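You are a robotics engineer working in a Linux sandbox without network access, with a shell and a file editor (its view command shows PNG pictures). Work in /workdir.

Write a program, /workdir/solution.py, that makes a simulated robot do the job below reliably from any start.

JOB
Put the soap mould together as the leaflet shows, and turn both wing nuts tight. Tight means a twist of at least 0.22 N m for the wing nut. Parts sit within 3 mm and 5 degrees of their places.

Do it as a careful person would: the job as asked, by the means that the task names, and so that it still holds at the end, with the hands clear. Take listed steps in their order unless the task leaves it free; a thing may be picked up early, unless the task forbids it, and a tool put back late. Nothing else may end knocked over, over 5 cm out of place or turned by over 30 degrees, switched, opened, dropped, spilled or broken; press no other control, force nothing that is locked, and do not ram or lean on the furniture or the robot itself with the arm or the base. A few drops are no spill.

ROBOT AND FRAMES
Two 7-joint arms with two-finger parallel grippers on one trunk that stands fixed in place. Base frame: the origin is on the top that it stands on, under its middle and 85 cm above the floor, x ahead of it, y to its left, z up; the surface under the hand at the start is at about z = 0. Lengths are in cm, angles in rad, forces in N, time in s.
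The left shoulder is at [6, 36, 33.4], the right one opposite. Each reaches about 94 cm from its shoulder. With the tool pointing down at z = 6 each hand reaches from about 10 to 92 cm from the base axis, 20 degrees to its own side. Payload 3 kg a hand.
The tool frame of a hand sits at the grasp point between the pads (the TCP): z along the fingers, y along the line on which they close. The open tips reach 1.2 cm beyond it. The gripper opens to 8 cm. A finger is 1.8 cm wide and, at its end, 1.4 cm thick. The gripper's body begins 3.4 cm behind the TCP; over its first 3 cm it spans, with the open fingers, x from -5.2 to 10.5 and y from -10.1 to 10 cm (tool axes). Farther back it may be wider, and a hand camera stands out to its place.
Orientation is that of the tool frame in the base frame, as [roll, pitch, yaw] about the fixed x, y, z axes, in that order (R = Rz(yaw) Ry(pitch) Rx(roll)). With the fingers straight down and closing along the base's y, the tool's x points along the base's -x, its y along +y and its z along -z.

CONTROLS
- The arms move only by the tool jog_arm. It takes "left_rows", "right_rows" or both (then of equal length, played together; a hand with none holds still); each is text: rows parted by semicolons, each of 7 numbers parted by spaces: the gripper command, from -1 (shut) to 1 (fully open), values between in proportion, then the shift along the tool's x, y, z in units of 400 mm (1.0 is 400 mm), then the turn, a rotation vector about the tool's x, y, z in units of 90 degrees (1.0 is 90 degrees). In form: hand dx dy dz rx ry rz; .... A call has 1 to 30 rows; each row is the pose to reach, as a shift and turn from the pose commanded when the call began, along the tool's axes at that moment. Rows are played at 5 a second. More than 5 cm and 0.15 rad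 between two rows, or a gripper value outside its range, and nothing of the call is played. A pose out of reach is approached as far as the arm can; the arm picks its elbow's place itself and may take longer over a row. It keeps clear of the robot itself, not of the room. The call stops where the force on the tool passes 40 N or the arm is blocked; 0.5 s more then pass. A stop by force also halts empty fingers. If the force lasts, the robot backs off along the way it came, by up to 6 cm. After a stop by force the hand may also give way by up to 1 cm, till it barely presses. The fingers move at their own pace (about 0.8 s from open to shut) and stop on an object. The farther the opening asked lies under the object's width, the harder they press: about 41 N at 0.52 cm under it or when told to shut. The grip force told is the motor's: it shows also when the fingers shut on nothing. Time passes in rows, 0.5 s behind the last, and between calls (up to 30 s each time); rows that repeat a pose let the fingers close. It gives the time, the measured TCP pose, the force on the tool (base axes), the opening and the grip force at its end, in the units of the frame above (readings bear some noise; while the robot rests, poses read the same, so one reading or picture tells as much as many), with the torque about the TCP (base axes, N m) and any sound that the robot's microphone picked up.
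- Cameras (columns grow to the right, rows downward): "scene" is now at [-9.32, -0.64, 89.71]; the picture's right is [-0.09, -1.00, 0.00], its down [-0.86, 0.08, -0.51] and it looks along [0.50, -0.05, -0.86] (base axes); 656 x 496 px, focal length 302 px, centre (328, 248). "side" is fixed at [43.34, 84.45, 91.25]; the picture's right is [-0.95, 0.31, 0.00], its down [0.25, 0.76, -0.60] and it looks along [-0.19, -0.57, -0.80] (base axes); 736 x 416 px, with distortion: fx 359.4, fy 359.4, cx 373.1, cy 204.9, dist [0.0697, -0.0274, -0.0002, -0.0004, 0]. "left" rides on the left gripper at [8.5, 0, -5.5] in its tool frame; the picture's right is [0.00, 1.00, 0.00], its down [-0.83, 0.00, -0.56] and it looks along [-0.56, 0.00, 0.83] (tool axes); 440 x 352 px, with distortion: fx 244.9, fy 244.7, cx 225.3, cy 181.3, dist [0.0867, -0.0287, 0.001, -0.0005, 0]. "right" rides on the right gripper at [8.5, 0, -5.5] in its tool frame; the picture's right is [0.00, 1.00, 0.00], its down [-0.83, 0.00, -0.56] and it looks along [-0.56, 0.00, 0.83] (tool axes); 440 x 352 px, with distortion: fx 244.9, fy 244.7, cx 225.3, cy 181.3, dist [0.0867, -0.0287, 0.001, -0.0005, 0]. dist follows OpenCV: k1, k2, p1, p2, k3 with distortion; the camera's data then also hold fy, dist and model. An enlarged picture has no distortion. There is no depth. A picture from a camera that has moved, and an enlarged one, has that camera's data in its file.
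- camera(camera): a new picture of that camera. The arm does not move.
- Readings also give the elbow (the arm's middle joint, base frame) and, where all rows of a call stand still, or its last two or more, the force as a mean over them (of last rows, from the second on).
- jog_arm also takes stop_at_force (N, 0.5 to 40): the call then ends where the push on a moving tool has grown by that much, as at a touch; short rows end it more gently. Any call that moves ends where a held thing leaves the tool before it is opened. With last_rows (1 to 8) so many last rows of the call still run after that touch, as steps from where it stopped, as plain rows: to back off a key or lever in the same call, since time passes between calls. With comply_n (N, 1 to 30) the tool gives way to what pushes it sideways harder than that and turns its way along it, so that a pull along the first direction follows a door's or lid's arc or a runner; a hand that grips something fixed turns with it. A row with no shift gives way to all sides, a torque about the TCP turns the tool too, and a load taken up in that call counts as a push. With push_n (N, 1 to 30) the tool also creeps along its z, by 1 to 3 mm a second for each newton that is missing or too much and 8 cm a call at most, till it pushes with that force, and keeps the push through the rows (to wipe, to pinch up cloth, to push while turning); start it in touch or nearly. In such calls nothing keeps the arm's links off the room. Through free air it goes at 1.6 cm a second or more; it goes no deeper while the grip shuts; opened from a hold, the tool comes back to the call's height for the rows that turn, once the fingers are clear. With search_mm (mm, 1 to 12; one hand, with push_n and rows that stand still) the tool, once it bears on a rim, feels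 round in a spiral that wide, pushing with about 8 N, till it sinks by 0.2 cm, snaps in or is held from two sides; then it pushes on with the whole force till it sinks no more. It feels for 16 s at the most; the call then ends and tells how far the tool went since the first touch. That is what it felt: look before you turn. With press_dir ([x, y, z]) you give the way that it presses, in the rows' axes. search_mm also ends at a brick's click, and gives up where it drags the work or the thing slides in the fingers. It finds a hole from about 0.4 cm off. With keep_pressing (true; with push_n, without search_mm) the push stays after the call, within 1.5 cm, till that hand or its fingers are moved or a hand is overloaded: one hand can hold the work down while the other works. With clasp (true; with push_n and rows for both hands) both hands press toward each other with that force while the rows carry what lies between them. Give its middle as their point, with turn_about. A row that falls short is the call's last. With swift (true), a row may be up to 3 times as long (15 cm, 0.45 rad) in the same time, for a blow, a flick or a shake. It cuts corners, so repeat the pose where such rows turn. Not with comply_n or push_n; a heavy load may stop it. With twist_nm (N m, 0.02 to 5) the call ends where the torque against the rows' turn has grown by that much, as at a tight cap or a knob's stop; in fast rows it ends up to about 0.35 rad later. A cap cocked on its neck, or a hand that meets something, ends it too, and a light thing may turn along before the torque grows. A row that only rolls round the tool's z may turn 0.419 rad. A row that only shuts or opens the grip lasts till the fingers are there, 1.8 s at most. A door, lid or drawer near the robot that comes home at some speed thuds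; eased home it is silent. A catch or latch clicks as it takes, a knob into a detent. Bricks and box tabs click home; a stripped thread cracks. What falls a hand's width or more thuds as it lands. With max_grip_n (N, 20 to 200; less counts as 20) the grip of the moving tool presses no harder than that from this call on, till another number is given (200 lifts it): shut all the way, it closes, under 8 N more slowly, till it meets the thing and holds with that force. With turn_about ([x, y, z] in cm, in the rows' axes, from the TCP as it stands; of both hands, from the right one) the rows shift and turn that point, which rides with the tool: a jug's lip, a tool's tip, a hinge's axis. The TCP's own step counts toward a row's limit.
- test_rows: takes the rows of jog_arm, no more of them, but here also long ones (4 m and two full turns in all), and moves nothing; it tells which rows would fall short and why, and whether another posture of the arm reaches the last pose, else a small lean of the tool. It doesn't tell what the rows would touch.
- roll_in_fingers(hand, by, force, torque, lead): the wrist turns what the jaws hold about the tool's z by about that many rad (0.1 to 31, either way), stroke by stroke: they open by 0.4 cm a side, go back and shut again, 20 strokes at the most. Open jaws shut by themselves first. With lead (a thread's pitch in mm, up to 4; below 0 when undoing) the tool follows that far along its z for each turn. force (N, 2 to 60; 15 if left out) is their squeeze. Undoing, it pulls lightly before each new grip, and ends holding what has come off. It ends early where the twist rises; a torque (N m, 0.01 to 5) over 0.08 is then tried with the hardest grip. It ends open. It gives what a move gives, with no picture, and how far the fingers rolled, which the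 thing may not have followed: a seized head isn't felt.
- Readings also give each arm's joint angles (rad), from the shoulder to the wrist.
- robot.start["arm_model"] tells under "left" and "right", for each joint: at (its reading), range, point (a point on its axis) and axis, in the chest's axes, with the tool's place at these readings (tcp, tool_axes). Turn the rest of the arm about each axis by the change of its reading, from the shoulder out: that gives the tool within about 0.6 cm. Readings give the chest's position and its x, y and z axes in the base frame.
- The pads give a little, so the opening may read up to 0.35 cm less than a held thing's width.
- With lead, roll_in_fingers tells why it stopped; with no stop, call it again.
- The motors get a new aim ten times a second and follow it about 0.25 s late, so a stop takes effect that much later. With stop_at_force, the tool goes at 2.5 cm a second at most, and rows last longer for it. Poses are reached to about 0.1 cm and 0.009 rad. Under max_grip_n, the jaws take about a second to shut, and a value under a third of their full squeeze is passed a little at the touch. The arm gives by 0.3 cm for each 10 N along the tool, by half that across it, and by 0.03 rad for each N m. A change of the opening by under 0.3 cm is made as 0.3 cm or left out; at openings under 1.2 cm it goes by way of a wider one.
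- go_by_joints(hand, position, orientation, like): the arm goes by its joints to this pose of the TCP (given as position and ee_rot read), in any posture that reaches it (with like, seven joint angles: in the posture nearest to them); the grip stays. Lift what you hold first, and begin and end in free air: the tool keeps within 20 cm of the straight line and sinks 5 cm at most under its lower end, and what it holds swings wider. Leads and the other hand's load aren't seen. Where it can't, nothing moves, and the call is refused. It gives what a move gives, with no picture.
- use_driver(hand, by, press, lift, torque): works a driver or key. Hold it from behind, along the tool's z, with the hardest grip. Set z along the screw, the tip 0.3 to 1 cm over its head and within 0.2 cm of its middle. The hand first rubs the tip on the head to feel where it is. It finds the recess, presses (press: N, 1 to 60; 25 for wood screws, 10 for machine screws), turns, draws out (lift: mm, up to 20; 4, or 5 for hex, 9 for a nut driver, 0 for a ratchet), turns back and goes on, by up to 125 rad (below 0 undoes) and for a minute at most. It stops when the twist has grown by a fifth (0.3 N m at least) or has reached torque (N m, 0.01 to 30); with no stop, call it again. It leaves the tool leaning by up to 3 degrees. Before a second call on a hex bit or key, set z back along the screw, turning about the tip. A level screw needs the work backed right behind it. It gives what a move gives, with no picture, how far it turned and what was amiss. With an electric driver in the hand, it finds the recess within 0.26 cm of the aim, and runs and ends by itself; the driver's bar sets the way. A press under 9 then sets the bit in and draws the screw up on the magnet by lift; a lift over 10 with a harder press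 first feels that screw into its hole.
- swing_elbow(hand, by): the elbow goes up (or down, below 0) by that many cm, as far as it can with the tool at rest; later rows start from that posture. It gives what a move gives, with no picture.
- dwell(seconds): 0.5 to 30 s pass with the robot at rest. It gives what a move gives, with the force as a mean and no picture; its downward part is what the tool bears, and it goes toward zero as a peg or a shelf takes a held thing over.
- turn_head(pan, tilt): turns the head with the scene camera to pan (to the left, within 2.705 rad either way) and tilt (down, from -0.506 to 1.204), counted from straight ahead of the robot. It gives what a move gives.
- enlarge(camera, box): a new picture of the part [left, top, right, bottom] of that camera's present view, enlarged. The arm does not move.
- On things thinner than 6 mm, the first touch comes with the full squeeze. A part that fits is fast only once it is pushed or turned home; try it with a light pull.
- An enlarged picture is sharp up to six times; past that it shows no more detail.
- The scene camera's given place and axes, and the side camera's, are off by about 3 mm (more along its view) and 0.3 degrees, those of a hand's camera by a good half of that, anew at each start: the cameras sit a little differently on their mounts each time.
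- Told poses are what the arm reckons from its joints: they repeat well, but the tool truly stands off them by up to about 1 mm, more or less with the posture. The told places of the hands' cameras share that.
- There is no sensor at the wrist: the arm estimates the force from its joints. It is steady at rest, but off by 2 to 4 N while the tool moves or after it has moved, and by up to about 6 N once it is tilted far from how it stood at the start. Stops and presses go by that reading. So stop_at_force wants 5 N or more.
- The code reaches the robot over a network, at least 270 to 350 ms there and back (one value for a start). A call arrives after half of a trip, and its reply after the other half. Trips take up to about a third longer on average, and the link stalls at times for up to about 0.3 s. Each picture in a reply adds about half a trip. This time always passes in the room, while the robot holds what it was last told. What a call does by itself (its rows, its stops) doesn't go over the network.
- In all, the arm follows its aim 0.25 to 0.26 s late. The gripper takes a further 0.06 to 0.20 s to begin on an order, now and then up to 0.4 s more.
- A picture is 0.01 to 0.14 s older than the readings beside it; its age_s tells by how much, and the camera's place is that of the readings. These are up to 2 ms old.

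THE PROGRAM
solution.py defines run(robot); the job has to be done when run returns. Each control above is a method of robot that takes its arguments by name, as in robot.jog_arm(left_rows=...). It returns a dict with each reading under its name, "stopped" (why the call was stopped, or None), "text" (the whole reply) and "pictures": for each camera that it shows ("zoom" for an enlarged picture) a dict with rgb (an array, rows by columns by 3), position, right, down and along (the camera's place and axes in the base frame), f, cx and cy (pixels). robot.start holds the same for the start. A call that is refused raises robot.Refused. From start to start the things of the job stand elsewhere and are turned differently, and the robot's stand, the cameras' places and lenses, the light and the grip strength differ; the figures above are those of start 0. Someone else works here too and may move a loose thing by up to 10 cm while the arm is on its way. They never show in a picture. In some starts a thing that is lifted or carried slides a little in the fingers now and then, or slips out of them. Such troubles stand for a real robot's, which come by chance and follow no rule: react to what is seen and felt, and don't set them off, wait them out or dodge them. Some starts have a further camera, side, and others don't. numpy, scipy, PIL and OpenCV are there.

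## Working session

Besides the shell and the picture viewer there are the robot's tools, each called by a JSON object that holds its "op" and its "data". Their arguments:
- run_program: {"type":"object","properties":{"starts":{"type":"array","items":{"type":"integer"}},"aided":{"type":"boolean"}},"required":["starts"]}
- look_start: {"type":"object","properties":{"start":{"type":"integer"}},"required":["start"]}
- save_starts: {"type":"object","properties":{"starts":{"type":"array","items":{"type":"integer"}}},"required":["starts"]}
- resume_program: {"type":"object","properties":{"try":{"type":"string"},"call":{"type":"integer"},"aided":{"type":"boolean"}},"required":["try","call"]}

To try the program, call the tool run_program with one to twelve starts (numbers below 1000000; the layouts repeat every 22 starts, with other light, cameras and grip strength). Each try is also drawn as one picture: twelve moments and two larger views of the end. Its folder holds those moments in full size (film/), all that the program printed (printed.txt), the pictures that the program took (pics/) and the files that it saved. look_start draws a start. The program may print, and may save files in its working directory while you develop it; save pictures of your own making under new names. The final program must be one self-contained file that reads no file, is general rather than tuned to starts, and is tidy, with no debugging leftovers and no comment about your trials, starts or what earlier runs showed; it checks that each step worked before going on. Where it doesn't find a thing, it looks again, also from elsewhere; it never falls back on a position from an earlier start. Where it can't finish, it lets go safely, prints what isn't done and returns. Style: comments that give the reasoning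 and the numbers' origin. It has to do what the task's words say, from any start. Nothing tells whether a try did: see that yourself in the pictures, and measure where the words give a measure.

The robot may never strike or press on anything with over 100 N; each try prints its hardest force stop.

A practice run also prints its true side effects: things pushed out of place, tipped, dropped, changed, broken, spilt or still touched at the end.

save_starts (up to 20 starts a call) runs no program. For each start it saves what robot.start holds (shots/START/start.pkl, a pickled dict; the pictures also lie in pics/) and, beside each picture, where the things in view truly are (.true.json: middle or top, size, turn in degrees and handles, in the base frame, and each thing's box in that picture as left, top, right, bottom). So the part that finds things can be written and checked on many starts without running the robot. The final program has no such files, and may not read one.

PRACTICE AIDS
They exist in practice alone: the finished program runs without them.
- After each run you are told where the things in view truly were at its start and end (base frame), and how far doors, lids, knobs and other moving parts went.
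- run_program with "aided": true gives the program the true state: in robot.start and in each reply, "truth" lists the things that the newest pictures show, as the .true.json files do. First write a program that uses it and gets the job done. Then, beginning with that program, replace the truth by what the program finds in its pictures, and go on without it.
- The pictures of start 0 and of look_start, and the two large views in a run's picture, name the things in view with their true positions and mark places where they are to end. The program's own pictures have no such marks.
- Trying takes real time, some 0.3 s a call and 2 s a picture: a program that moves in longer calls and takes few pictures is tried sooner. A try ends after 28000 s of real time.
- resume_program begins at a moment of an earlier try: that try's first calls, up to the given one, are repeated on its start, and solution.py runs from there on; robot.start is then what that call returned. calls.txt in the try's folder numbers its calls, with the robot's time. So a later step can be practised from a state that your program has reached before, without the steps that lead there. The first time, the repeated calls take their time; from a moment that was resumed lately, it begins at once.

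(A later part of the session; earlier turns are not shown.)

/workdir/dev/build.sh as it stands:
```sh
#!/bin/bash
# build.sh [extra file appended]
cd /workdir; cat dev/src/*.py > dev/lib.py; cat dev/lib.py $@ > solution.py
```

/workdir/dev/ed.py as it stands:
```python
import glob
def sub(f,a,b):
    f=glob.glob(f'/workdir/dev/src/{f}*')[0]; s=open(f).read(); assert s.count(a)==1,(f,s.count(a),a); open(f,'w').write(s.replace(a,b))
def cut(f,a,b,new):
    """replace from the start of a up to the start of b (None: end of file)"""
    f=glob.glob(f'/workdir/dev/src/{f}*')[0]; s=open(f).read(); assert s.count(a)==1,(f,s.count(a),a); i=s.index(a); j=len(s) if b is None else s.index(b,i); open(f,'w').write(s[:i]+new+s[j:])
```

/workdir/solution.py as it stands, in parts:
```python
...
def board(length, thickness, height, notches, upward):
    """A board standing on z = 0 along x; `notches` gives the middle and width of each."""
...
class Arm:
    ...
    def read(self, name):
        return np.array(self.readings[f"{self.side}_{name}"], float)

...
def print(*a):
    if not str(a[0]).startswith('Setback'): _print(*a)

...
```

```bash
cd /workdir && cat dev/src/70_*
```

```text
# ----------------------------------------------------------------------------
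# Taking and placing
# ----------------------------------------------------------------------------

class Lost(Setback):
    """A part is not where it was thought to be."""

    def __init__(self, part, how):
        super().__init__(f"the {part.kind} {how}")
        self.part = part


def steer(arm, goal, **options):
    """Straight to a tool pose. Going on from the commanded pose takes out what the arm lags by."""
    return arm.line(goal @ inv(arm.pose) @ arm.aim, **options)


def lower(arm, goal, force):
    """Down to a tool pose and 3 mm on, as the arm gives that much. Returns how far over it the tool stops."""
    steer(arm, lifted(goal, -0.3), stride=0.4, stop_at_force=force)
    return arm.pose[2, 3] - goal[2, 3]


def work_in(arm, goal):
    """The same for a fit, which has only 0.6 mm of play: where the part bears on a rim, it feels round for its way."""
    short, before = lower(arm, goal, 8), np.inf
    while 0.25 < short < before - 0.15:
        arm.play([arm.aim] * 2, push_n=10, search_mm=3, press_dir=(-arm.aim[2, :3]).tolist())
        short, before = arm.pose[2, 3] - goal[2, 3], short
    return short


def check_grip(arm):
    """The jaws stay apart by the part's width, less the give of the pads, while they hold it."""
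    part = arm.held
    part.pose = arm.pose @ arm.hold
    if not max(arm.grasp.width - 0.45, 0.15) < arm.width < arm.grasp.width + 0.3:
        arm.held = None
        # The first place to look for it is on whatever lies under the hand.
        falls = np.array([lifted(part.pose, -depth) for depth in np.arange(0, 60, 0.5)])
        part.pose = falls[(clearance(falls[:, None] @ part.shape.boxes, arm.bench.boxes((part,))) < 0).argmax()]
        raise Lost(part, "is not in the fingers")


def close_on(arm, part, grasp):
    """Shuts the fingers on a part. The pads bring it into their plane and leave it as it is otherwise."""
    off = step_of(inv(arm.pose) @ part.pose @ grasp.tool) * (1, 0, 1, 0, 1, 0)
    arm.grip(0)
    arm.held, arm.grasp, arm.hold = part, grasp, from_step(off) @ inv(grasp.tool)
    check_grip(arm)


def look_at_hold(arm, picture):
    """Measures how the part lies in the fingers.

    One view can hardly tell a shift along the part from one toward the camera, so a slide counts
    only where it explains the picture clearly better than a firm hold does.
    """
    part = arm.held
    fits = [fit_pose(part.shape, arm.pose @ arm.hold, [picture], (slide, 0.05, slide, 0.003, swing, 0.01),
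                     [], reach, arm.pose[:3, :3])
            for slide, swing, reach in ((0.04, 0.01, 0.15), (0.3, 0.08, 0.3), (0.6, 0.2, 0.8))]
    where, support = fits[np.argmax([support - 0.04 * k for k, (_, support) in enumerate(fits)])]
    if support < 0.35:
        raise Setback(f"the {part.kind} does not lie in the fingers as it should")
    arm.hold, part.pose = inv(arm.pose) @ where, where


def reach_for(plan, opening):
    """Brings the hand over a part and looks where exactly that is."""
    arm, part = plan.arm, plan.part
    arm.other.park()
    arm.grip(opening)
    arm.hover(part.pose @ plan.grasp.tool, 5)
    picture = snap(arm, np.r_[carry(part.pose, part.shape.corners), around(part.middle, 3.5)])
    where, support = fit_pose(part.shape, part.pose, [picture], (0.2, 0.2, 0.02, 0.01, 0.01, 0.05),
                              arm.bench.hiders((part,)), 0.35)
    if support < 0.4 or gap(where, part.pose)[1] > 10 * DEG:
        raise Lost(part, "is no longer where it was")
    part.pose = where
    part.visited.append(where)


def touch_down(arm, goal, beyond, force):
    """Down to a tool pose and so far beyond it, from 6 mm over it slowly; returns whether the fingers met something."""
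    arm.line(lifted(goal, 2.5))
    return (steer(arm, lifted(goal, 0.6), stride=0.5, stop_at_force=8)
            or steer(arm, lifted(goal, -beyond), stride=0.1, stop_at_force=force))


def take(plan):
    """Takes the part and lifts it clear."""
    arm, part, grasp = plan.arm, plan.part, plan.grasp
    reach_for(plan, opening_for(grasp.width))
    # A lying nut gets away from fingers that are even 1 mm off the floor, so there they bear on it with some 6 N.
    goal, (beyond, force) = part.pose @ grasp.tool, (0, 8) if grasp.firm else (0.25, 14)
    if touch_down(arm, goal, beyond, force) and gap(goal, arm.pose)[0] > 0.3:
        raise Lost(part, "was not found by the fingers")
    close_on(arm, part, grasp)
    arm.line(arm.above(arm.aim, 2), stride=1.5)
    check_grip(arm)


def drag(plan):
    """Draws a part along the floor under the fingers' tips, which are shut or have a nut's hub wedged between them."""
    arm, part, width = plan.arm, plan.part, plan.grasp.width
    move = (plan.target - part.pose)[:3, 3]
    level, opening = move * (1, 1, 0), opening_for(width) if width else 0
    reach_for(plan, opening)
    touched = touch_down(arm, part.pose @ plan.grasp.tool, 0.4 if width else 1, 8)
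    if width:
        arm.grip(1.35)  # shut any further, the pads would ride up over the hub
    elif not touched:
        raise Lost(part, "was not found by the fingers")
    start, count = arm.pose, round(np.linalg.norm(level) / 0.4)
    arm.play([pose(level * k / count) @ arm.aim for k in range(count + 1)],
             push_n=7, press_dir=(-start[2, :3]).tolist())
    went = (arm.pose - start)[:3, 3]
    if went[2] < move[2] - 0.7:
        raise Lost(part, "got away from under the fingers")
    part.pose = pose(went * (1, 1, 0) + move - level) @ part.pose
    arm.grip(opening)
    arm.line(arm.above(arm.aim, 5), stride=2)


def hand_over(give, receive):
    """One arm takes the part and holds it out; the other takes it from there."""
    giver, taker, part = give.arm, receive.arm, give.part
    take(give)
    giver.travel(give.target @ give.grasp.tool)
    check_grip(giver)
    look_at_hold(giver, snap(giver))
    taker.grip(opening_for(receive.grasp.width) + 1)
    taker.travel(part.pose @ receive.grasp.tool @ shift(z=-6))
    check_grip(giver)
    in_front = [(CUBE, each) for each in giver.pose @ hand_boxes(giver.width)]
    part.pose, support = fit_pose(part.shape, part.pose, [snap(taker)], (0.15,) * 3 + (0.02,) * 3, in_front, 0.4)
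    if support < 0.35 or steer(taker, part.pose @ receive.grasp.tool, stride=0.5, stop_at_force=8):
        taker.line(taker.aim @ shift(z=-6))
        raise Setback(f"the {taker.side} hand does not get at the {part.kind}")
    close_on(taker, part, receive.grasp)
    giver.held = None
    giver.grip(opening_for(give.grasp.width) + 1)
    giver.line(giver.aim @ shift(z=-6))
    giver.park()
    check_grip(taker)


def let_go(arm):
    """Opens the fingers and rises clear of the part."""
    part, arm.held = arm.held, None
    part.pose = arm.pose @ arm.hold
    arm.grip(opening_for(arm.grasp.width))
    arm.line(arm.above(arm.aim, 5), stride=2)


def bring(arm, target, height):
    """Carries the held part to some height over a pose, and measures its hold there."""
    arm.hover(target @ inv(arm.hold), height)
    check_grip(arm)
    look_at_hold(arm, snap(arm))


def set_down(arm, target):
    """Puts the held part on the table or the board."""
    part = arm.held
    bring(arm, target, 3)
    goal = target @ inv(arm.hold)
    arm.line(lifted(goal, 1))
    lower(arm, goal, 5)
    check_grip(arm)
    arm.line(lifted(arm.aim, 0.15))  # pressed on the floor, a leaning part would be flicked away
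    let_go(arm)


def put_back(arm):
    """Returns the held part to where it was taken from or, with no way there, lowers it onto what is under it."""
    part = arm.held
    try:
        arm.hover(part.visited[-1] @ inv(arm.hold), 3)
        work_in(arm, part.visited[-1] @ inv(arm.hold))
    except Setback:
        lower(arm, lifted(arm.pose, -carry(arm.pose @ arm.hold, part.shape.corners)[:, 2].min()), 5)
    let_go(arm)


# How far over its seat each kind first meets the mould.
ENTRY = {"side": BASE_TOP - GROOVE_FLOOR, "long divider": BASE_TOP - GROOVE_FLOOR, "end": MOULD_TOP - BASE_TOP,
         "cross divider": MOULD_TOP - BASE_TOP, "clamp block": STUD_TOP - BASE_TOP, "wing nut": STUD_TOP - THREAD_TOP}


def see_mould(bench, picture):
    """The mould's frame as a picture has it, which takes out the 1 to 3 mm that arm and camera are off by there."""
    boards = [part for part in bench.seated() if part.is_board]
    shape = assembly(tuple((part.kind, *step_of(part.seat).round(6)) for part in boards))
    # The boards' edges lie only 4 mm apart, so a single fit may take one for its neighbour.
    fits = [fit_pose(shape, bench.frame, [picture], reach * np.array([0.4, 0.4, 0.2, 0.008, 0.008, 0.02]),
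                     bench.hiders(boards)[1:], reach) for reach in (0.25, 0.4, 0.6)]
    return max(fits, key=lambda fit: fit[1])[0]


def put_in(arm, target):
    """Puts the held part into its seat, steering by pictures that show both it and the base."""
    part, bench = arm.held, arm.bench
    seat, entry = inv(bench.frame) @ target, ENTRY[part.kind]
    bring(arm, target, entry + 2)
    for _ in range(3):
        arm.line(lifted(target, entry + 1.5) @ inv(arm.hold))
        for height in (0.8, 0.3):
            picture = snap(arm)
            check_grip(arm)
            look_at_hold(arm, picture)
            goal = see_mould(bench, picture) @ seat @ inv(arm.hold)
            steer(arm, lifted(goal, entry + height))
        short = work_in(arm, goal)
        check_grip(arm)
        if short < 0.35:
            let_go(arm)
            return check_seat(arm, part, target)
        arm.line(lifted(arm.aim, entry + 1 - short), stride=1)
    raise Setback(f"the {part.kind} stops {10 * short:.0f} mm over its seat")


def in_place(part, target):
    """Whether a part is within the job's 3 mm and 5 degrees of its place. A nut may have gone on down its thread."""
    off, angle = part.middle - carry(target, part.shape.middle), gap(part.pose, target)[1]
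    if part.kind == "wing nut":
        return np.linalg.norm([*off[:2], max(off[2], 0)]) < 0.3 and angle < 20 * DEG
    return np.linalg.norm(off) < 0.3 and angle < 4.5 * DEG


def check_seat(arm, part, target):
    """Looks whether the part, let go, stands in its seat."""
    bench = arm.bench
    picture = snap(arm, np.r_[carry(target, part.shape.corners), around(part.middle, 6)])
    part.pose = target
    frame = see_mould(bench, picture)
    where, support = fit_pose(part.shape, frame @ inv(bench.frame) @ target, [picture],
                              (0.1, 0.1, 0.1, 0.05, 0.05, 0.05), bench.hiders((part,)), 0.25)
    part.pose = bench.frame @ inv(frame) @ where
    if support < 0.35 or not in_place(part, target):
        raise Lost(part, "does not stand in its seat")
    part.pose, part.seat = target, inv(bench.frame) @ target


# ----------------------------------------------------------------------------
# Tightening
# ----------------------------------------------------------------------------

# The fingers work as a spanner: 2.2 cm apart and across the wings, they meet them after 43 degrees.
# Squeezed between the pads instead, the wings' tips would cam out before the nut is tight.
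SPANNER, CLEAR_OF_WINGS, PLAY = 2.2, 5.4, 43 * DEG
TWIST = 0.7  # N m: the 0.22 asked for, the 0.3 by which the arm's reading may be off, and some to spare


def spin(arm, angle, stride=0.4, **options):
    """Turns the hand about its fingers, clockwise from above. Returns why it stopped, if it did."""
    start, count = arm.aim, int(np.ceil(abs(angle) / stride))
    stopped = arm.play([start @ turn(Z, angle * k / count) for k in (*range(1, count + 1), count)], **options)
    if stopped:
        arm.aim = start @ turn(Z, yaw_of(inv(start) @ arm.pose))
    return stopped


def tighten(arms, nut):
    """Runs a nut down its stud by half turns, and pulls it tight."""
    bench = arms[0].bench

    def across(where):
        """The hand over the stud, its pads level with the wings all the way down."""
        return from_above((*where[:2, 3], bench.frame[2, 3] + BLOCK_TOP + 2.1), yaw_of(where))

    options = [(arm.approach(tool)[1] + 3 * (arm is not arms[0]), arm, tool)
               for arm in arms for tool in (across(nut.pose), across(nut.pose) @ turn(Z, np.pi))]
    _, arm, tool = min(options, key=lambda option: option[0])
    arm.other.park()
    arm.grip(CLEAR_OF_WINGS)
    arm.hover(tool, 3)
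    stud = see_stud(arm, nut)
    # Each stroke ends at the same roll of the wrist, so that the strokes lie mid-way between its stops.
    end = (np.pi + PLAY) / 2
    spin(arm, (arm.roll + yaw_of(tool) - yaw_of(across(nut.pose)) + end) % np.pi - end - arm.roll)
    if steer(arm, pose(across(stud)[:3, 3], arm.pose[:3, :3]), stride=0.5, stop_at_force=8):
        raise Setback("the fingers do not get down beside the wing nut")
    # 6 mm of thread at a pitch of 1 mm are 12 half turns; some strokes are shorter.
    for _ in range(20):
        arm.grip(SPANNER)
        holds = "torque" in str(spin(arm, end - arm.roll, twist_nm=TWIST))
        if holds:
            # Ease off, and feel slowly that it is the nut that holds against the hand.
            spin(arm, -0.5)
            holds = "torque" in str(spin(arm, 1.1, stride=0.05, twist_nm=TWIST))
        wings = arm.aim @ turn(Z, -PLAY)
        nut.pose = pose(nut.pose[:3, 3]) @ turn(Z, yaw_of(wings))
        spin(arm, -0.5)
        arm.grip(CLEAR_OF_WINGS)
        if holds:
            break
        spin(arm, yaw_of(inv(arm.aim) @ wings) - np.pi * (arm.roll > PLAY))
    else:
        raise Setback("the wing nut does not get tight")
    arm.line(lifted(wings, 3))
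    see_stud(arm, nut)
    if nut.pose[2, 3] - bench.frame[2, 3] > BLOCK_TOP + 0.3:
        raise Setback("the wing nut is stuck above its block")
    nut.tight = True


def see_stud(arm, nut):
    """Measures how high a nut is on its stud and how its wings stand. Returns the stud's foot, as the arm has it."""
    bench, picture = arm.bench, snap(arm, around(nut.middle, 8))
    frame = see_mould(bench, picture)
    stud = frame @ shift(*nut.seat[:2, 3])
    fits = [fit_pose(nut.shape, stud @ shift(z=height) @ turn(Z, yaw_of(nut.pose) + off * DEG), [picture],
                     (0.03, 0.03, 0.2, 0.01, 0.01, 0.2), bench.hiders((nut,)), 0.3)
            for height in (BLOCK_TOP, THREAD_TOP) for off in (0, -15, 15)]
    where, support = max(fits, key=lambda fit: fit[1])
    if support < 0.35:
        raise Lost(nut, "is not to be seen on its stud")
    nut.pose = bench.frame @ inv(frame) @ where
    return stud
```

```bash
cd /workdir && cat dev/src/80_*; cat dev/lg; ls runs/040_start105 | head -20
```

```text
# ----------------------------------------------------------------------------
# The job
# ----------------------------------------------------------------------------

QUARTER = turn(Z, 90 * DEG)
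# The leaflet's steps: each part's kind and its seat in the frame of the mould. A nut goes as
# far as the start of its thread; a block's lip points at the middle.
LEAFLET = ([("side", shift(x, 0, GROOVE_FLOOR) @ QUARTER) for x in (SIDE_X, -SIDE_X)]
           + [("long divider", shift(0, 0, GROOVE_FLOOR) @ QUARTER)]
           + [("end", shift(0, y, BASE_TOP)) for y in (END_Y, -END_Y)]
           + [("cross divider", shift(0, y, BASE_TOP)) for y in (0, CELL_Y, -CELL_Y)]
           + [("clamp block", shift(0, way * STUD_Y, BASE_TOP) @ turn(Z, -way * 90 * DEG)) for way in (1, -1)]
           + [("wing nut", shift(0, y, THREAD_TOP)) for y in (STUD_Y, -STUD_Y)])
KIT = collections.Counter(kind for kind, _ in LEAFLET)
# Places for the camera that between them look behind everything on the bench.
OUTLOOKS = [(31, -3, 50), (28, -20, 42), (30, 16, 42), (42, -6, 42)]


class Job:
    def __init__(self, robot):
        readings, self.bench = dict(robot.start), Bench()
        self.left, self.right = (Arm(robot, side, readings, self.bench) for side in ("left", "right"))
        self.left.other, self.right.other = self.right, self.left

    @property
    def arms(self):
        """Both arms, the one that is over the bench first."""
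        return sorted((self.left, self.right), key=lambda arm: abs(arm.pose[1, 3]))

    def loose(self, kind):
        return [part for part in self.bench.parts if part.kind == kind and part.seat is None]

    def missing(self, kind):
        return KIT[kind] - sum(part.kind == kind for part in self.bench.parts)

    # Finding things

    def survey(self):
        """Finds the base, measures both cameras on it and finds the parts."""
        bench = self.bench
        for arm in self.arms:
            arm.line(shift(-8, 0, max(4, 38 - arm.aim[2, 3])) @ arm.aim)
        for eye in OUTLOOKS:
            overlook(self.left, eye)
            picture = mosaic(self.left)
            frame, support = find_base(picture)
            if support > 0.45:
                break
        else:
            raise Setback("the base is nowhere to be seen")
        bench.frame = frame
        bench.parts = [Part(kind, frame @ slot) for kind, slot in SLOTS]
        calibrate(self.left, [picture])
        picture.wood = self.left.wood
        for part, (_, slot) in zip(bench.parts, SLOTS):
            part.pose = bench.frame @ slot
        play = (0.3, 0.05, 0.02, 0.02, 0.005, 0.005)  # a board can slide along its slot and lean a little
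        bench.parts = [part for part in bench.parts
                       if verify(part.kind, part.pose, [picture], bench.hiders((part,)), play, 0.3)[1] > 0.45]
        self.search(picture)
        calibrate(self.right)

    def search(self, picture):
        """Looks closely at whatever in a wide picture may be a missing part."""
        bench = self.bench
        guesses = {kind: [Part(kind, where) for where, score in sightings(kind, picture, bench) if score > 0.35]
                   for kind in KIT if self.missing(kind)}
        likely = {kind: parts[:self.missing(kind)] for kind, parts in guesses.items()}
        bench.parts += sum(likely.values(), [])  # to keep the hand off them meanwhile
        for kind, parts in guesses.items():
            for part in parts[:len(likely[kind]) + 2]:
                if part in bench.parts or self.missing(kind):
                    self.confirm(part)

    def confirm(self, part):
        """Keeps a part among the known ones only if close pictures show it near its pose."""
        bench = self.bench
        edgewise = carry(part.pose, [(x, 0, z) for x in (-12, 0, 12) for z in (-20, 25)]) if part.is_board else ()
        calibrated = [arm for arm in self.arms if arm.wood is not None]
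        pictures = close_ups(calibrated, part.middle, part.shape.size / 2, edgewise)
        if part in bench.parts:
            bench.parts.remove(part)
        if pictures:
            where, support = recognise(part.kind, pictures, part.middle, bench)
            if support > 0.48:
                part.pose, part.seat, part.tight = at_rest(bench, part, where), None, False
                bench.parts.append(part)

    def find(self, kind, seat):
        """Looks until no part of a kind is missing: in the seat, which it may have slipped into, then all over."""
        if self.missing(kind):
            self.confirm(Part(kind, self.bench.frame @ seat))
        for eye in OUTLOOKS:
            if self.missing(kind):
                overlook(self.left, eye)
                self.search(mosaic(self.left))
        if not self.loose(kind):
            raise Stuck(f"no {kind} is to be seen")

    # Putting together

    def fit_next(self, kind, seat):
        """One move toward a step of the leaflet: the plainest that is open."""
        self.left.errand = self.right.errand = None
        for part in self.loose(kind):
            if kind == "wing nut" and np.abs(part.pose[2, [0, 2]]).max() < np.sin(NUT_ROLL / 2):
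                self.confirm(part)  # it lay with level wings when it was seen, and may have rolled since
        self.find(kind, seat)
        parts, arms = self.loose(kind), self.arms
        for part, (_, target) in itertools.product(parts, seat_poses(self.bench, kind, seat)):
            if in_place(part, target):
                part.seat = inv(self.bench.frame) @ target
                return
        plan = cheapest(plan_fit(arms, part, seat) for part in parts)
        if not parts[0].is_board and (plan is None or plan.cost > AWKWARD):
            detour = cheapest(plan_detour(arms, part, seat) for part in parts)
            if detour and detour is cheapest([plan, detour]):
                take(detour)
                set_down(detour.arm, detour.target)
                return self.confirm(detour.part)
        if plan:
            take(plan)
            return put_in(plan.arm, plan.target)
        for part in parts:
            if kind != "wing nut" and (plans := plan_handover(arms, part, seat)):
                hand_over(*plans)
                return put_in(plans[1].arm, plans[1].target)
        # Only what lies on the floor can be dragged, not what has come to lie on the mould.
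        if plan := cheapest(plan_drag(arms, part) for part in parts if part.middle[2] < 4.5):
            drag(plan)
            return self.confirm(plan.part)
        for part in parts:
            self.confirm(part)
        raise Stuck(f"no hand gets at the {kind}")

    def free_hands(self):
        """Gets both hands empty and into free air. Returns the parts that they held."""
        held = [arm.held for arm in self.arms if arm.held]
        for arm in self.arms:
            if arm.held:
                with contextlib.suppress(Lost):
                    check_grip(arm)
                    put_back(arm)
            if arm.opening == 0:
                arm.grip(opening_for(arm.width))
            if arm.pose[2, 3] < 15:
                arm.line(arm.above(arm.aim, 4))
        return held

    def recover(self, setback):
        """Notes where a move went wrong, so that the next plan is another, and looks for what has gone astray."""
        print(f"Setback: {setback}")
        lost = [setback.part] if isinstance(setback, Lost) else []
        for arm in self.arms:
            if arm.errand is not None:
                arm.mishaps.append((arm.errand, 1 if lost else 4))
                arm.errand = None
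        for part in lost + self.free_hands():
            self.confirm(part)

    def fitted(self, kind, seat):
        """The part of that kind that is in a seat, if one is."""
        return next((part for part in self.bench.seated() if part.kind == kind and gap(part.seat, seat)[0] < 1), None)

    def is_done(self, kind, seat):
        part = self.fitted(kind, seat)
        return part is not None and (kind != "wing nut" or part.tight)

    def steps_left(self):
        return [kind for kind, seat in LEAFLET if not self.is_done(kind, seat)]

    def assemble(self):
        for kind, seat in LEAFLET:
            # A lying nut takes up to six moves, and more if it falls. Three looks that bring up no way on are enough.
            patience = 24
            while not self.is_done(kind, seat):
                part = self.fitted(kind, seat)
                if patience <= 0:
                    raise Setback(f"the {kind} is not {'tight' if part else 'in'}")
                patience -= 1
                try:
                    if part:
                        tighten(self.arms, part)
                    else:
                        self.fit_next(kind, seat)
                except Setback as setback:
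                    patience -= 7 if isinstance(setback, Stuck) else 0
                    self.recover(setback)

    def inspect(self):
        """A last look at the whole mould, and a closer one where a part does not show clearly in its seat."""
        bench = self.bench

        def look(point, radius):
            pictures = close_ups(self.arms, point, radius) or []
            for picture in pictures:
                picture.camera = bench.frame @ inv(see_mould(bench, picture)) @ picture.camera
            return pictures

        def shows(part, pictures):
            fits = [verify(part.kind, part.pose, [picture], bench.hiders((part,)), (0.1,) * 3 + (0.02,) * 3, 0.25)
                    for picture in pictures]
            return any(support > 0.4 and gap(where, part.pose)[0] < 0.3 for where, support in fits)

        whole = look(carry(bench.frame, MOULD_TOP * Z), 13)
        for part in bench.seated():
            if not (shows(part, whole) or shows(part, look(part.middle, 7))):
                part.seat = None
                raise Setback(f"a {part.kind} does not show in its seat")


def run(robot):
    job = Job(robot)
    try:
        job.survey()
        job.assemble()
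        job.inspect()
        print("The mould is together and both wing nuts are tight.")
    except Exception as reason:  # whatever the trouble is, the hands still have to let go and get clear
        print(f"Not done: {reason}. Steps left: {', '.join(job.steps_left()) or 'none known'}.")
        job.free_hands()
    for arm in job.arms:
        with contextlib.suppress(Setback):
            arm.park()
#!/bin/bash
# lg RUN [from [to]] : the main events of a run
awk -v a=${2:-0} -v b=${3:-99999} '($1>=a && $1<=b) || $1!~/^[0-9]+$/' /workdir/runs/$1/log.txt | grep -E "${P:-INSPECT|SETBACK|take |drag [lr]|hand_over|set_down|put_back|recognise ->|tighten|torque|Error|REFUSED|File}" | grep -v "^ *[0-9]* *[0-9.]* *\. jog.*twist" | sed 's/wing nut/nut/g; s/  */ /g' | cut -c1-${W:-190}
calls.txt
film
film.png
log.txt
pics
printed.txt
solution.py
tape.pkl
```

```bash
cd /workdir && awk '$1>=260 && $1<=284' runs/040_start105/log.txt | cut -c1-260; ls runs/040_start105/pics | tail -60 | tr '\n' ' '
```

```text
 260  438.0     . jog l [ 36.74 -13.29   7.79] F [ 0.7  1.  -0.1] M [-0.23  0.18  0.18] w 3.39   
 261  439.6     . jog l [ 36.71 -13.3   12.81] F [-0.7 -0.2 -1.9] M [-0.19  0.01  0.13] w 3.39   
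 261  439.6     check_seat 
 262  439.6       fit_pose -> MOULD 0.59 [0.19 0.02 0.01] r[ 0.  -0.   0.1] moved [ 0.19  0.02  0.01  0.01 -0.01  0.07] 0.0s
 262  439.6       fit_pose -> MOULD 0.61 [0.2  0.04 0.04] r[ 0. -0.  0.] moved [ 0.2   0.04  0.04  0.   -0.02  0.02] 0.0s
 262  439.6       fit_pose -> MOULD 0.61 [0.21 0.05 0.07] r[ 0.  -0.1 -0. ] moved [ 0.21  0.05  0.07  0.05 -0.07 -0.  ] 0.0s
 262  439.6       fit_pose -> clamp block 0.63 [  0.14 -11.47   2.7 ] r[ 0.3  0.1 89.7] moved [-0.07  0.06 -0.06  0.41  0.1  -0.28] 0.0s
 262  439.6     check_seat -> ok 0.1s
 262  439.6 fit_next STATE wing nut [ 0.   11.45  8.7 ]
 262  439.6   plan_detour -> c17.5 31.1s
 262  439.6   plan_detour -> c29.9 7.3s
 262  439.6   take left wing nut c17.5 at[0.25 1.43 0.73] w1.46 tilt 6->6 from [-17.58  -4.9    0.84] r[ 90.  -16.    4.6] to [-13.   -13.97   1.74] r[ 90.  -16.    0.1]
 263  471.6     . jog l [ 36.71 -13.3   12.79] F [-0.8 -0.3 -2.1] M [-0.2   0.01  0.12] w 2.28   
 264  475.6     . go_ l [23.37 -4.43 16.31] F [ 0.6 -0.4  0.2] M [-0.24  0.15  0.14] w 2.28   
 265  478.1     . go_ l [19.02 -7.4   7.18] F [ 1.5  0.4 -0.6] M [-0.29  0.1   0.18] w 2.28   
 266  478.1     fit_pose -> wing nut 0.55 [-17.54  -4.87   0.83] r[ 90.  -16.6   4.2] moved [ 0.04 -0.02 -0.03 -0.11 -0.36  0.63] 0.0s
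 267  479.9     . jog l [19.01 -7.35  4.71] F [ 0.1  0.6 -0.9] M [-0.2  -0.15 -0.06] w 2.28   
 268  481.7     . jog l [19.01 -7.42  2.86] F [-0.2 -0.4  0.1] M [-0.05  0.01  0.15] w 2.28 {'stop_at_force': 8}  
 269  484.6     . jog l [19.02 -7.39  2.04] F [0.1 0.2 0.7] M [-0.17 -0.01  0.22] w 2.28 {'stop_at_force': 14}  
 270  486.4     . jog l [18.83 -7.41  2.47] F [-1.2 -0.9  3.9] M [-0.17  0.05  0.22] w 1.17  stopped in row 1 (left hand): the force on the tool passed its limit at 47 N (the readings 
 271  487.8     . jog l [18.84 -7.27  4.36] F [ 0.4  0.4 -1.8] M [-0.14 -0.05  0.33] w 1.17   
 271  487.8   set_down [-13.   -13.97   1.74] r[ 90.  -16.    0.1]
 272  489.3     . go_ l [ 21.16 -11.9    5.2 ] F [ 0.5  2.1 -2.3] M [-0.14 -0.03  0.14] w 1.17   
 273  490.7     . go_ l [ 23.52 -16.41   5.91] F [ 0.1  1.5 -2.4] M [-0.12 -0.04  0.17] w 1.17   
 274  490.7     fit_pose -> wing nut 0.39 [-12.96 -14.04   4.69] r[ 90.1 -15.8  -0.4] moved [ 0.01 -0.01  0.14 -0.05 -0.37 -0.12] 0.0s
 274  490.7     fit_pose -> wing nut 0.47 [-13.07 -14.04   4.9 ] r[90.1 -6.  -0.4] moved [-0.03  0.22  0.14 -0.07 -0.43 -9.87] 0.0s
 274  490.7     fit_pose -> wing nut 0.54 [-13.15 -14.06   4.85] r[90.1 -3.5 -0.2] moved [ -0.13   0.19   0.16  -0.02  -0.24 -12.43] 0.0s
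 274  490.7     look_at_hold -> [ -0.07   0.37   0.16  -0.02  -0.24 -12.5 ] 0.0s
 275  492.6     . jog l [ 23.45 -16.32   3.82] F [ 1.2  0.  -1.4] M [-0.12  0.05  0.21] w 1.17   
 276  494.2     . jog l [ 23.49 -16.3    3.25] F [ 2.  -0.1 -0.4] M [-0.15  0.17  0.19] w 1.17 {'stop_at_force': 5} stopped in row 3 (left hand): TOUCH; the c 
 276  494.2     lower -> 0.47 0.0s
 277  495.4     . jog l [ 23.46 -16.31   3.45] F [ 1.4  0.1 -2.3] M [-0.16  0.08  0.13] w 1.17   
 278  496.9     . jog l [ 23.45 -16.31   3.44] F [ 1.5  0.1 -2. ] M [-0.17  0.08  0.13] w 2.28   
 279  498.5     . jog l [ 23.43 -16.28   8.46] F [ 1.9  0.3 -2.6] M [-0.08 -0.09  0.16] w 2.28   
 280  500.8   . go_ l [ 26.37 -10.05  19.91] F [-1.   0.4 -2.9] M [-0.06 -0.13  0.17] w 2.28   
 281  502.3   . go_ l [ 23.92 -16.79  13.08] F [ 0.1  1.  -0.9] M [-0.17 -0.04  0.35] w 2.28   
 283  506.0   . go_ l [ 23.69 -16.54  13.1 ] F [ 0.4  1.6 -1.3] M [-0.3   0.03  0.11] w 2.28   
 284  506.0   recognise wing nut [ 23.68 -16.78   2.37]
 284  506.0   recognise -> 0.68 [-11.67 -14.05   1.53] r[87.8 17.  -2.8] 0.9s
 284  506.0 fit_next STATE wing nut [ 0.   11.45  8.7 ]
 284  506.0   plan_detour -> c29.9 6.9s
 284  506.0   plan_detour -> c11.2 8.5s
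 284  506.0   take left wing nut c11.2 at[-0.21  0.73  1.98] w4.05 tilt 40->-30 from [-11.69 -14.08   1.74] r[90.  16.  -2.2] to [-12.65 -21.     1.21] r[  19.3    5.4 -105. ]
348_zoom.json 348_zoom.png 350_zoom.json 350_zoom.png 353_zoom.json 353_zoom.png 361_zoom.json 361_zoom.png 363_zoom.json 363_zoom.png 365_zoom.json 365_zoom.png 371_zoom.json 371_zoom.png 374_zoom.json 374_zoom.png 448_zoom.json 448_zoom.png 452_zoom.json 452_zoom.png 464_zoom.json 464_zoom.png 472_zoom.json 472_zoom.png 474_zoom.json 474_zoom.png 479_zoom.json 479_zoom.png 487_zoom.json 487_zoom.png 494_zoom.json 494_zoom.png 496_zoom.json 496_zoom.png 500_zoom.json 500_zoom.png 508_zoom.json 508_zoom.png 515_zoom.json 515_zoom.png 517_zoom.json 517_zoom.png 520_zoom.json 520_zoom.png 529_zoom.json 529_zoom.png 531_zoom.json 531_zoom.png 533_zoom.json 533_zoom.png 538_zoom.json 538_zoom.png 541_zoom.json 541_zoom.png 614_zoom.json 614_zoom.png 616_zoom.json 616_zoom.png 618_zoom.json 618_zoom.png 
```

```bash
cd /workdir && grep -h -i -E "force" runs/03[3-9]*/printed.txt runs/040*/printed.txt | head -5; grep -i -E "stopp|over 40|passed" runs/03[3-9]*/log.txt runs/040*/log.txt | grep -v -i "torque\|grown\|touch" | cut -c1-250 | head -40
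```

```text
runs/033_start22/log.txt:  82  163.8     . jog r [25.82  1.15  6.67] F [-1.3  2.6  2.3] M [-0.48 -0.13  0.03] w 1.2 {'push_n': 10, 'search_mm': 3, 'press_dir': [-0.26, -0.0, 0.97]} stopped in row 2 (right hand): it sank and bears again, or is held fr
runs/033_start22/log.txt: 130  260.1     . jog l [34.75 12.1   6.63] F [-0.6 -0.2  1.4] M [ 0.13 -0.05  0.16] w 1.15 {'push_n': 10, 'search_mm': 3, 'press_dir': [0.06, -0.0, 1.0]} stopped in row 2 (left hand): it sank and bears again, or is held from
runs/033_start22/log.txt: 290  560.6     . go_ l [ 18.1  -15.19   6.73] F [-1.   1.8  0.5] M [-0.08 -0.17 -0.05] w 0.0  stopped (left hand): the held thing left the tool; the commanded pose is now the measured  
runs/033_start22/log.txt: 290  560.6 recover SETBACK the left arm was stopped on its way: stopped (left hand): the held thing left the tool; the commanded pose is now the measured one
runs/033_start22/log.txt: 344  696.1     . go_ l [ 23.42 -21.65   6.09] F [0.8 0.6 0.7] M [-0.07 -0.07 -0.07] w 0.0  stopped (left hand): the held thing left the tool; the commanded pose is now the measured  
runs/033_start22/log.txt: 344  696.1 recover SETBACK the left arm was stopped on its way: stopped (left hand): the held thing left the tool; the commanded pose is now the measured one
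runs/033_start22/log.txt: 589 1196.3   . jog l [31.73 -8.16 10.25] F [-0.7  0.9  0.5] M [-0.07 -0.23  0.  ] w 2.19  stopped in row 2 (left hand): the held thing left the tool; the commanded pose is now the  
runs/033_start22/log.txt: 589 1196.3   spin -> -29: roll -61 stopped in row 2 (left hand): the held thing left the tool; the comman 0.0s
runs/033_start23/log.txt:  87  161.2     . jog r [30.81 -3.83  6.7 ] F [1.  1.4 0.8] M [-0.03  0.04  0.23] w 1.17 {'push_n': 10, 'search_mm': 3, 'press_dir': [0.01, 0.0, 1.0]} stopped in row 2 (right hand): it sank and bears again, or is held from tw
runs/033_start23/log.txt: 109  193.4     . jog r [36.64  0.41  6.77] F [0.9 1.7 1.8] M [0.01 0.04 0.1 ] w 0.34 {'push_n': 10, 'search_mm': 3, 'press_dir': [-0.01, 0.0, 1.0]} stopped in row 2 (right hand): it sank and bears again, or is held from two 
runs/033_start23/log.txt: 379  702.7   . jog l [36.63  9.56 10.11] F [ 0.2  0.4 -1.9] M [-0.14 -0.03  0.11] w 2.21  stopped in row 2 (left hand): the held thing left the tool; the commanded pose is now the  
runs/033_start23/log.txt: 379  702.7   spin -> -29: roll 84 stopped in row 2 (left hand): the held thing left the tool; the comman 0.0s
runs/033_start23/log.txt: 386  717.1   . jog l [36.76  9.6  10.13] F [-1.3  0.4 -1.3] M [-0.16 -0.11  0.21] w 1.51  stopped in row 2 (left hand): the held thing left the tool; the commanded pose is now the  
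runs/033_start23/log.txt: 386  717.1   spin -> -29: roll -66 stopped in row 2 (left hand): the held thing left the tool; the comman 0.0s
runs/033_start23/log.txt: 532 1019.8   . jog l [ 36.5  -13.16  10.28] F [-1.1  0.2 -0.3] M [-0.12 -0.03  0.09] w 2.22  stopped in row 2 (left hand): the held thing left the tool; the commanded pose is now the  
runs/033_start23/log.txt: 532 1019.8   spin -> -29: roll -36 stopped in row 2 (left hand): the held thing left the tool; the comman 0.0s
runs/033_start24/log.txt: 421  797.0   . jog l [36.79 19.62 10.07] F [-0.1 -0.2 -0.1] M [ 0.07 -0.09  0.06] w 2.18  stopped in row 2 (left hand): the held thing left the tool; the commanded pose is now the  
runs/033_start24/log.txt: 421  797.0   spin -> -29: roll 83 stopped in row 2 (left hand): the held thing left the tool; the comman 0.0s
runs/033_start24/log.txt: 482  915.8     . jog l [36.65 -3.25 10.59] F [0.8 0.5 1.8] M [-0.04  0.03  0.13] w 4.08 {'push_n': 10, 'search_mm': 3, 'press_dir': [0.01, -0.0, 1.0]} stopped in row 2 (left hand): it sank and bears again, or is held from tw
runs/033_start24/log.txt: 553 1060.0   . jog l [36.48 -3.33 10.15] F [0.4 0.1 2.2] M [ 0.13 -0.12  0.04] w 2.24  stopped in row 2 (left hand): the held thing left the tool; the commanded pose is now the  
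runs/033_start24/log.txt: 553 1060.0   spin -> -29: roll 73 stopped in row 2 (left hand): the held thing left the tool; the comman 0.0s
runs/033_start24/log.txt: 555 1064.2   . jog l [36.48 -3.31 10.14] F [-0.3  0.5  1.4] M [ 0.01 -0.12  0.04] w 2.5  stopped in row 2 (left hand): the held thing left the tool; the commanded pose is now the  
runs/033_start24/log.txt: 555 1064.2   spin -> -29: roll 75 stopped in row 2 (left hand): the held thing left the tool; the comman 0.0s
runs/033_start26/log.txt: 150  270.1     . jog l [28.4  -5.73  6.69] F [-2.5  0.6 -1.6] M [-0.06 -0.33 -0.05] w 1.16 {'push_n': 10, 'search_mm': 3, 'press_dir': [-0.0, -0.01, 1.0]} stopped in row 2 (left hand): it sank and bears again, or is held fro
runs/033_start26/log.txt: 268  486.1     . jog l [31.58 -7.65  7.7 ] F [-1.9 -1.   0.4] M [ 0.24 -0.11  0.05] w 2.6 {'push_n': 10, 'search_mm': 3, 'press_dir': [-0.5, 0.0, 0.86]} stopped in row 2 (left hand): it sank and bears again, or is held from 
runs/033_start26/log.txt: 500 1006.5     . jog l [31.67 -8.09 10.75] F [-1.  -0.2  0.5] M [ 0.23 -0.16  0.04] w 4.06 {'push_n': 10, 'search_mm': 3, 'press_dir': [0.06, 0.0, 1.0]} stopped in row 2 (left hand): it sank and bears again, or is held from 
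runs/033_start26/log.txt: 578 1169.2   . jog l [31.81 -8.13 10.17] F [-1.5  1.  -1.3] M [-0.18 -0.23 -0.03] w 2.15  stopped in row 2 (left hand): the held thing left the tool; the commanded pose is now the  
runs/033_start26/log.txt: 578 1169.2   spin -> -29: roll -52 stopped in row 2 (left hand): the held thing left the tool; the comman 0.0s
runs/033_start34/log.txt: 398  747.3   . jog l [31.79  9.69 10.13] F [1.1 0.5 1.6] M [ 0.08  0.11 -0.07] w 2.85  stopped in row 2 (left hand): the held thing left the tool; the commanded pose is now the  
runs/033_start34/log.txt: 398  747.3   spin -> -29: roll 1 stopped in row 2 (left hand): the held thing left the tool; the comman 0.0s
runs/033_start34/log.txt: 435  830.6     . go_ l [ 18.76 -22.64   6.52] F [0.3 2.2 0.4] M [-0.04 -0.12 -0.05] w 0.0  stopped (left hand): the held thing left the tool; the commanded pose is now the measured  
runs/033_start34/log.txt: 435  830.6 recover SETBACK the left arm was stopped on its way: stopped (left hand): the held thing left the tool; the commanded pose is now the measured one
runs/033_start34/log.txt: 523 1019.3     . jog l [ 19.57 -22.89   2.43] F [1.6 1.1 2.9] M [ 0.06 -0.19 -0.08] w 0.0  stopped in row 1 (left hand): the held thing left the tool; the commanded pose is now the  
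runs/033_start34/log.txt: 703 1396.5   . jog l [ 31.69 -13.19  10.15] F [2.2 0.5 1.3] M [-0.06  0.08 -0.05] w 2.18  stopped in row 2 (left hand): the held thing left the tool; the commanded pose is now the  
runs/033_start34/log.txt: 703 1396.5   spin -> -29: roll -24 stopped in row 2 (left hand): the held thing left the tool; the comman 0.0s
runs/033_start36/log.txt: 303  560.7     . jog l [36.77  9.51 10.83] F [-0.9 -2.6  0.9] M [ 0.36 -0.08  0.03] w 4.03 {'push_n': 10, 'search_mm': 3, 'press_dir': [0.0, 0.0, 1.0]} stopped in row 2 (left hand): it sank and bears again, or is held from t
runs/033_start36/log.txt: 377  716.2   . jog l [36.82  9.58 10.06] F [-1.2 -1.   1. ] M [ 0.11 -0.13 -0.07] w 2.16  stopped in row 2 (left hand): the held thing left the tool; the commanded pose is now the  
runs/033_start36/log.txt: 377  716.2   spin -> -29: roll 92 stopped in row 2 (left hand): the held thing left the tool; the comman 0.0s
runs/033_start36/log.txt: 544 1082.0   . jog l [ 36.77 -13.28  10.11] F [-0.3 -0.7  0.1] M [ 0.06 -0.16 -0.07] w 2.24  stopped in row 2 (left hand): the held thing left the tool; the commanded pose is now the  
runs/033_start36/log.txt: 544 1082.0   spin -> -29: roll 6 stopped in row 2 (left hand): the held thing left the tool; the comman 0.0s
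```

```bash
cd /workdir && cat dev/mc.py dev/par && (time NEAR=1 timeout 560 dev/par dev/mc.py "nut 0 10" "nut 14 24") 2>&1 | tail -50 | cut -c1-220
```

```text
"""mc.py kind first last : random loose poses, planning chain only"""
from pl import *
import lib
def random_pose(rg,b,part,kind):
    sh=part.shape
    for _ in range(999):
        if os.environ.get('NEAR'): xy=(rg.uniform(-24,-5),rg.uniform(-30,22))
        else: xy=(rg.uniform(-26,12),rg.uniform(-34,28))
        if kind=='wing nut': R=np.eye(4) if rg.random()<.2 else turn(X,90*DEG)@turn(Z,rg.choice([-1,1])*NUT_ROLL)
        elif kind=='clamp block': R=[np.eye(4),turn(X,90*DEG),turn(X,-90*DEG),turn(Y,-90*DEG),turn(X,180*DEG)][rg.choice(5,p=[.3,.25,.25,.15,.05])]
        else: R=turn(X,rg.choice([-90,90])*DEG)
        w=b.laid(sh,b.frame@shift(*xy)@turn(Z,rg.uniform(0,6.3))@R@pose(-sh.middle)); c=carry(w,sh.corners)
        if b.floor(carry(w,sh.middle))<b.floor(c).max(): continue
        ob=b.boxes((part,)); ob=ob[ob[:,2,3]+np.abs(ob[:,2,:3]).sum(1)>c[:,2].min()+.3]
        if clearance(w@sh.boxes,ob)>0: return w
def step(job,kind,seat):
    parts=job.loose(kind)[:1]; arms=job.arms
    p=cheapest(plan_fit(arms,q,seat) for q in parts)
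    if not parts[0].is_board and (p is None or p.cost>9):
        d=cheapest(plan_detour(arms,q,seat) for q in parts)
        if d and d is cheapest([p,d]): return 'via',d
    if p: return 'fit',p
    if kind!='wing nut':
        h=plan_handover(arms,parts[0],seat)
        if h: return 'hand',h[1]
    p=plan_drag(arms,parts[0])
    return ('drag',p) if p else ('NONE',None)
def case(kind,seed):
    rg=np.random.default_rng(seed); n=int(rg.integers(22)); job,b=scene(n)
    ks=[i for i,(k,_) in enumerate(LEAFLET) if k==kind]; k=int(rg.choice(ks)); advance(job,k); seat=LEAFLET[k][1]
    part=job.loose(kind)[0]; part.pose=random_pose(rg,b,part,kind); return rg,n,job,b,part,seat
if __name__=='__main__':
  kind={'nut':'wing nut','block':'clamp block','cross':'cross divider','long':'long divider'}.get(sys.argv[1],sys.argv[1])
  for seed in (range(int(sys.argv[2]),int(sys.argv[3])) if sys.argv[2]!='=' else map(int,sys.argv[3:])):
    rg,n,job,b,part,seat=case(kind,seed); t0=time.time(); line=[]
    head=f"{seed} L{n} base{b.frame[:2,3].round()} rel{(part.middle-b.frame[:3,3])[:2].round(1)} up{part.pose[2,:3].round(1)} yaw{yaw_of(part.pose)/DEG:.0f}"
    for _ in range(10):
        how,p=step(job,kind,seat); line.append(how+(f"({p.cost:.0f})" if p else ''))
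        if how in('fit','hand','NONE'): break
        part.visited.append(part.pose)
        if how=='via': w=settled(part,p.target)
        else:
            w=pose((p.target-part.pose)[:3,3]*rg.uniform(.75,1))@part.pose; m=carry(w,part.shape.middle); line[-1]+=str((m-b.frame[:3,3])[:2].round())
            w=pose(m)@turn(Z,rg.normal()*.12)@pose(-m)@w
            if kind=='wing nut' and abs(w[2,2])<.7: w=tool_pose(m,Z,w[:3,2]*(1,1,0))@turn(Z,rg.choice([-1,1])*NUT_ROLL)@pose(-part.shape.middle)
            w=b.laid(part.shape,w)
        part.pose=w
    print('OK  ' if how in('fit','hand') else 'FAIL',head,' '.join(line),f'{time.time()-t0:.0f}s',flush=True); rough_reach.cache_clear()
#!/bin/bash
# par script.py "args1" "args2": two processes side by side
cat /workdir/dev/src/*.py > /workdir/dev/lib.py
export PYTHONPATH=/workdir/dev:$PYTHONPATH OMP_NUM_THREADS=1 OPENBLAS_NUM_THREADS=1
python $1 $2 > /tmp/o1 2>&1 & python $1 $3 > /tmp/o2 2>&1; wait; cat /tmp/o1 /tmp/o2
OK   0 L18 base[37.  3.] rel[-18.9 -27.9] up[0. 0. 1.] yaw-66 fit(2) 1s
OK   1 L10 base[37. -2.] rel[-15.4 -23. ] up[0.3 1.  0. ] yaw73 via(11) fit(0) 22s
OK   2 L18 base[37.  3.] rel[-10.2 -20.2] up[0. 0. 1.] yaw99 fit(1) 1s
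OK   3 L17 base[37. -2.] rel[-19.5  11.7] up[-0.3  1.   0. ] yaw156 via(16) via(13) fit(1) 33s
OK   4 L15 base[32.  3.] rel[-14.3  20.8] up[0. 0. 1.] yaw-141 fit(4) 0s
OK   5 L14 base[37. -2.] rel[-16.2 -27.6] up[0. 0. 1.] yaw1 via(8) fit(0) 22s
OK   6 L9 base[37. -2.] rel[-11.2 -12.8] up[0.3 1.  0. ] yaw44 via(15) via(11) fit(0) 32s
OK   7 L20 base[32.  8.] rel[-23.9  12.7] up[-0.3  1.   0. ] yaw169 drag(2)[-22.  11.] via(24) via(12) fit(2) 32s
OK   8 L15 base[32.  3.] rel[-15.7 -10.6] up[0. 0. 1.] yaw173 fit(5) 1s
OK   9 L9 base[37. -2.] rel[-18.6   1.4] up[0.3 1.  0. ] yaw-30 via(18) via(11) fit(0) 32s
OK   14 L3 base[37.  3.] rel[ -9.8 -26.7] up[0.3 1.  0. ] yaw144 via(12) fit(0) 25s
OK   15 L20 base[32.  8.] rel[-21.2   7.4] up[0.3 1.  0. ] yaw-8 drag(1)[-23.   5.] via(20) via(12) fit(1) 46s
OK   16 L11 base[37.  3.] rel[-15.8 -25.1] up[-0.3  1.   0. ] yaw8 via(14) via(11) fit(1) 36s
OK   17 L16 base[32.  3.] rel[-20.9  -1. ] up[-0.3  1.   0. ] yaw139 via(15) fit(2) 15s
OK   18 L19 base[37. -2.] rel[-10.4 -15.4] up[0. 0. 1.] yaw-10 fit(2) 0s
OK   19 L12 base[32. -2.] rel[ -6.4 -15.8] up[0. 0. 1.] yaw112 drag(-6)[ -9. -17.] fit(2) 13s
OK   20 L19 base[37. -2.] rel[-15.2 -23.7] up[-0.3  1.   0. ] yaw26 via(15) via(12) fit(1) 30s
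OK   21 L6 base[37.  8.] rel[-12.5   6.9] up[0. 0. 1.] yaw-132 fit(2) 0s
OK   22 L16 base[32.  3.] rel[-20.2 -25.4] up[-0.3  1.   0. ] yaw-3 drag(-8)[-22. -23.] via(24) via(14) fit(3) 29s
OK   23 L0 base[32.  3.] rel[-11.8 -23.3] up[0. 0. 1.] yaw-124 fit(1) 0s

real	3m15.807s
user	6m6.287s
sys	0m2.426s
```

```bash
cd /workdir && dev/build.sh && wc -l solution.py && awk 'length>120{print FILENAME": "FNR": "length}' solution.py; grep -n -i -E "trial|debug|todo|tested|practice|earlier run|start [0-9]|truth|open\(|pickle|imwrite|time\." solution.py; grep -n "print(" solution.py; python - <<'E'
import ast,collections
src=open('/workdir/solution.py').read(); t=ast.parse(src)
defs=[]
for n in t.body:
    if isinstance(n,(ast.FunctionDef,ast.ClassDef)): defs.append(n.name)
    if isinstance(n,ast.ClassDef): defs+=[m.name for m in n.body if isinstance(m,ast.FunctionDef)]
    if isinstance(n,ast.Assign):
        for x in ast.walk(n.targets[0]):
            if isinstance(x,ast.Name): defs.append(x.id)
    if isinstance(n,ast.Import): defs+=[a.name if not a.asname else a.asname for a in n.names]
use=collections.Counter([x.id for x in ast.walk(t) if isinstance(x,ast.Name) and isinstance(x.ctx,ast.Load)]+[x.attr for x in ast.walk(t) if isinstance(x,ast.Attribute)])
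print('unused',[d for d in defs if not use[d]])
import builtins
# unused locals
for f in ast.walk(t):
    if isinstance(f,ast.FunctionDef):
        st={x.id for x in ast.walk(f) if isinstance(x,ast.Name) and isinstance(x.ctx,ast.Store)}|{a.arg for a in f.args.args}
        ld={x.id for x in ast.walk(f) if isinstance(x,ast.Name) and isinstance(x.ctx,ast.Load)}
        u=st-ld-{'_','self'}
        if u: print(f.name,u)
allst=set(defs)|{x.id for x in ast.walk(t) if isinstance(x,ast.Name) and isinstance(x.ctx,ast.Store)}|{a.arg for a in ast.walk(t) if isinstance(a,ast.arg)}|{f.name for f in ast.walk(t) if isinstance(f,ast.FunctionDef)}|set(dir(builtins))|{'Rotation','reason','setback'}
print('undefined',{x.id for x in ast.walk(t) if isinstance(x,ast.Name)}-allst)
E
```

```text
2195 solution.py
2123:        print(f"Setback: {setback}")
2189:        print("The mould is together and both wing nuts are tight.")
2191:        print(f"Not done: {reason}. Steps left: {', '.join(job.steps_left()) or 'none known'}.")
unused ['run']
set_down {'part'}
undefined set()
```

```bash
cd /workdir && cat > /tmp/edit.py <<'E'
from ed import *
sub('70','''    """Puts the held part on the table or the board."""
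    part = arm.held
''','''    """Puts the held part on the table or the board."""
''')
E
PYTHONPATH=dev python /tmp/edit.py && dev/build.sh && python -c "import ast;ast.parse(open('solution.py').read())" && grep -n -B3 "^# -----" solution.py | grep -v "^--$" | awk 'NR<=16' ; tail -c 200 solution.py | cat -A | tail -3; md5sum solution.py; cp solution.py /tmp/clean_041.py
```

```text
21-from scipy.spatial.transform import Rotation
22-
23-
24:# ----------------------------------------------------------------------------
25-# Poses: 4 x 4 matrices, lengths in cm
26:# ----------------------------------------------------------------------------
99-    return np.arctan2(matrix[1, 0], matrix[0, 0])
100-
101-
102:# ----------------------------------------------------------------------------
103-# Shapes
104:# ----------------------------------------------------------------------------
292-BASE = base_shape()
293-
294-
295:# ----------------------------------------------------------------------------
    for arm in job.arms:$
        with contextlib.suppress(Setback):$
            arm.park()$
2b8eb9d23cd02cb19a6bfb73e3ce18a7  solution.py
```

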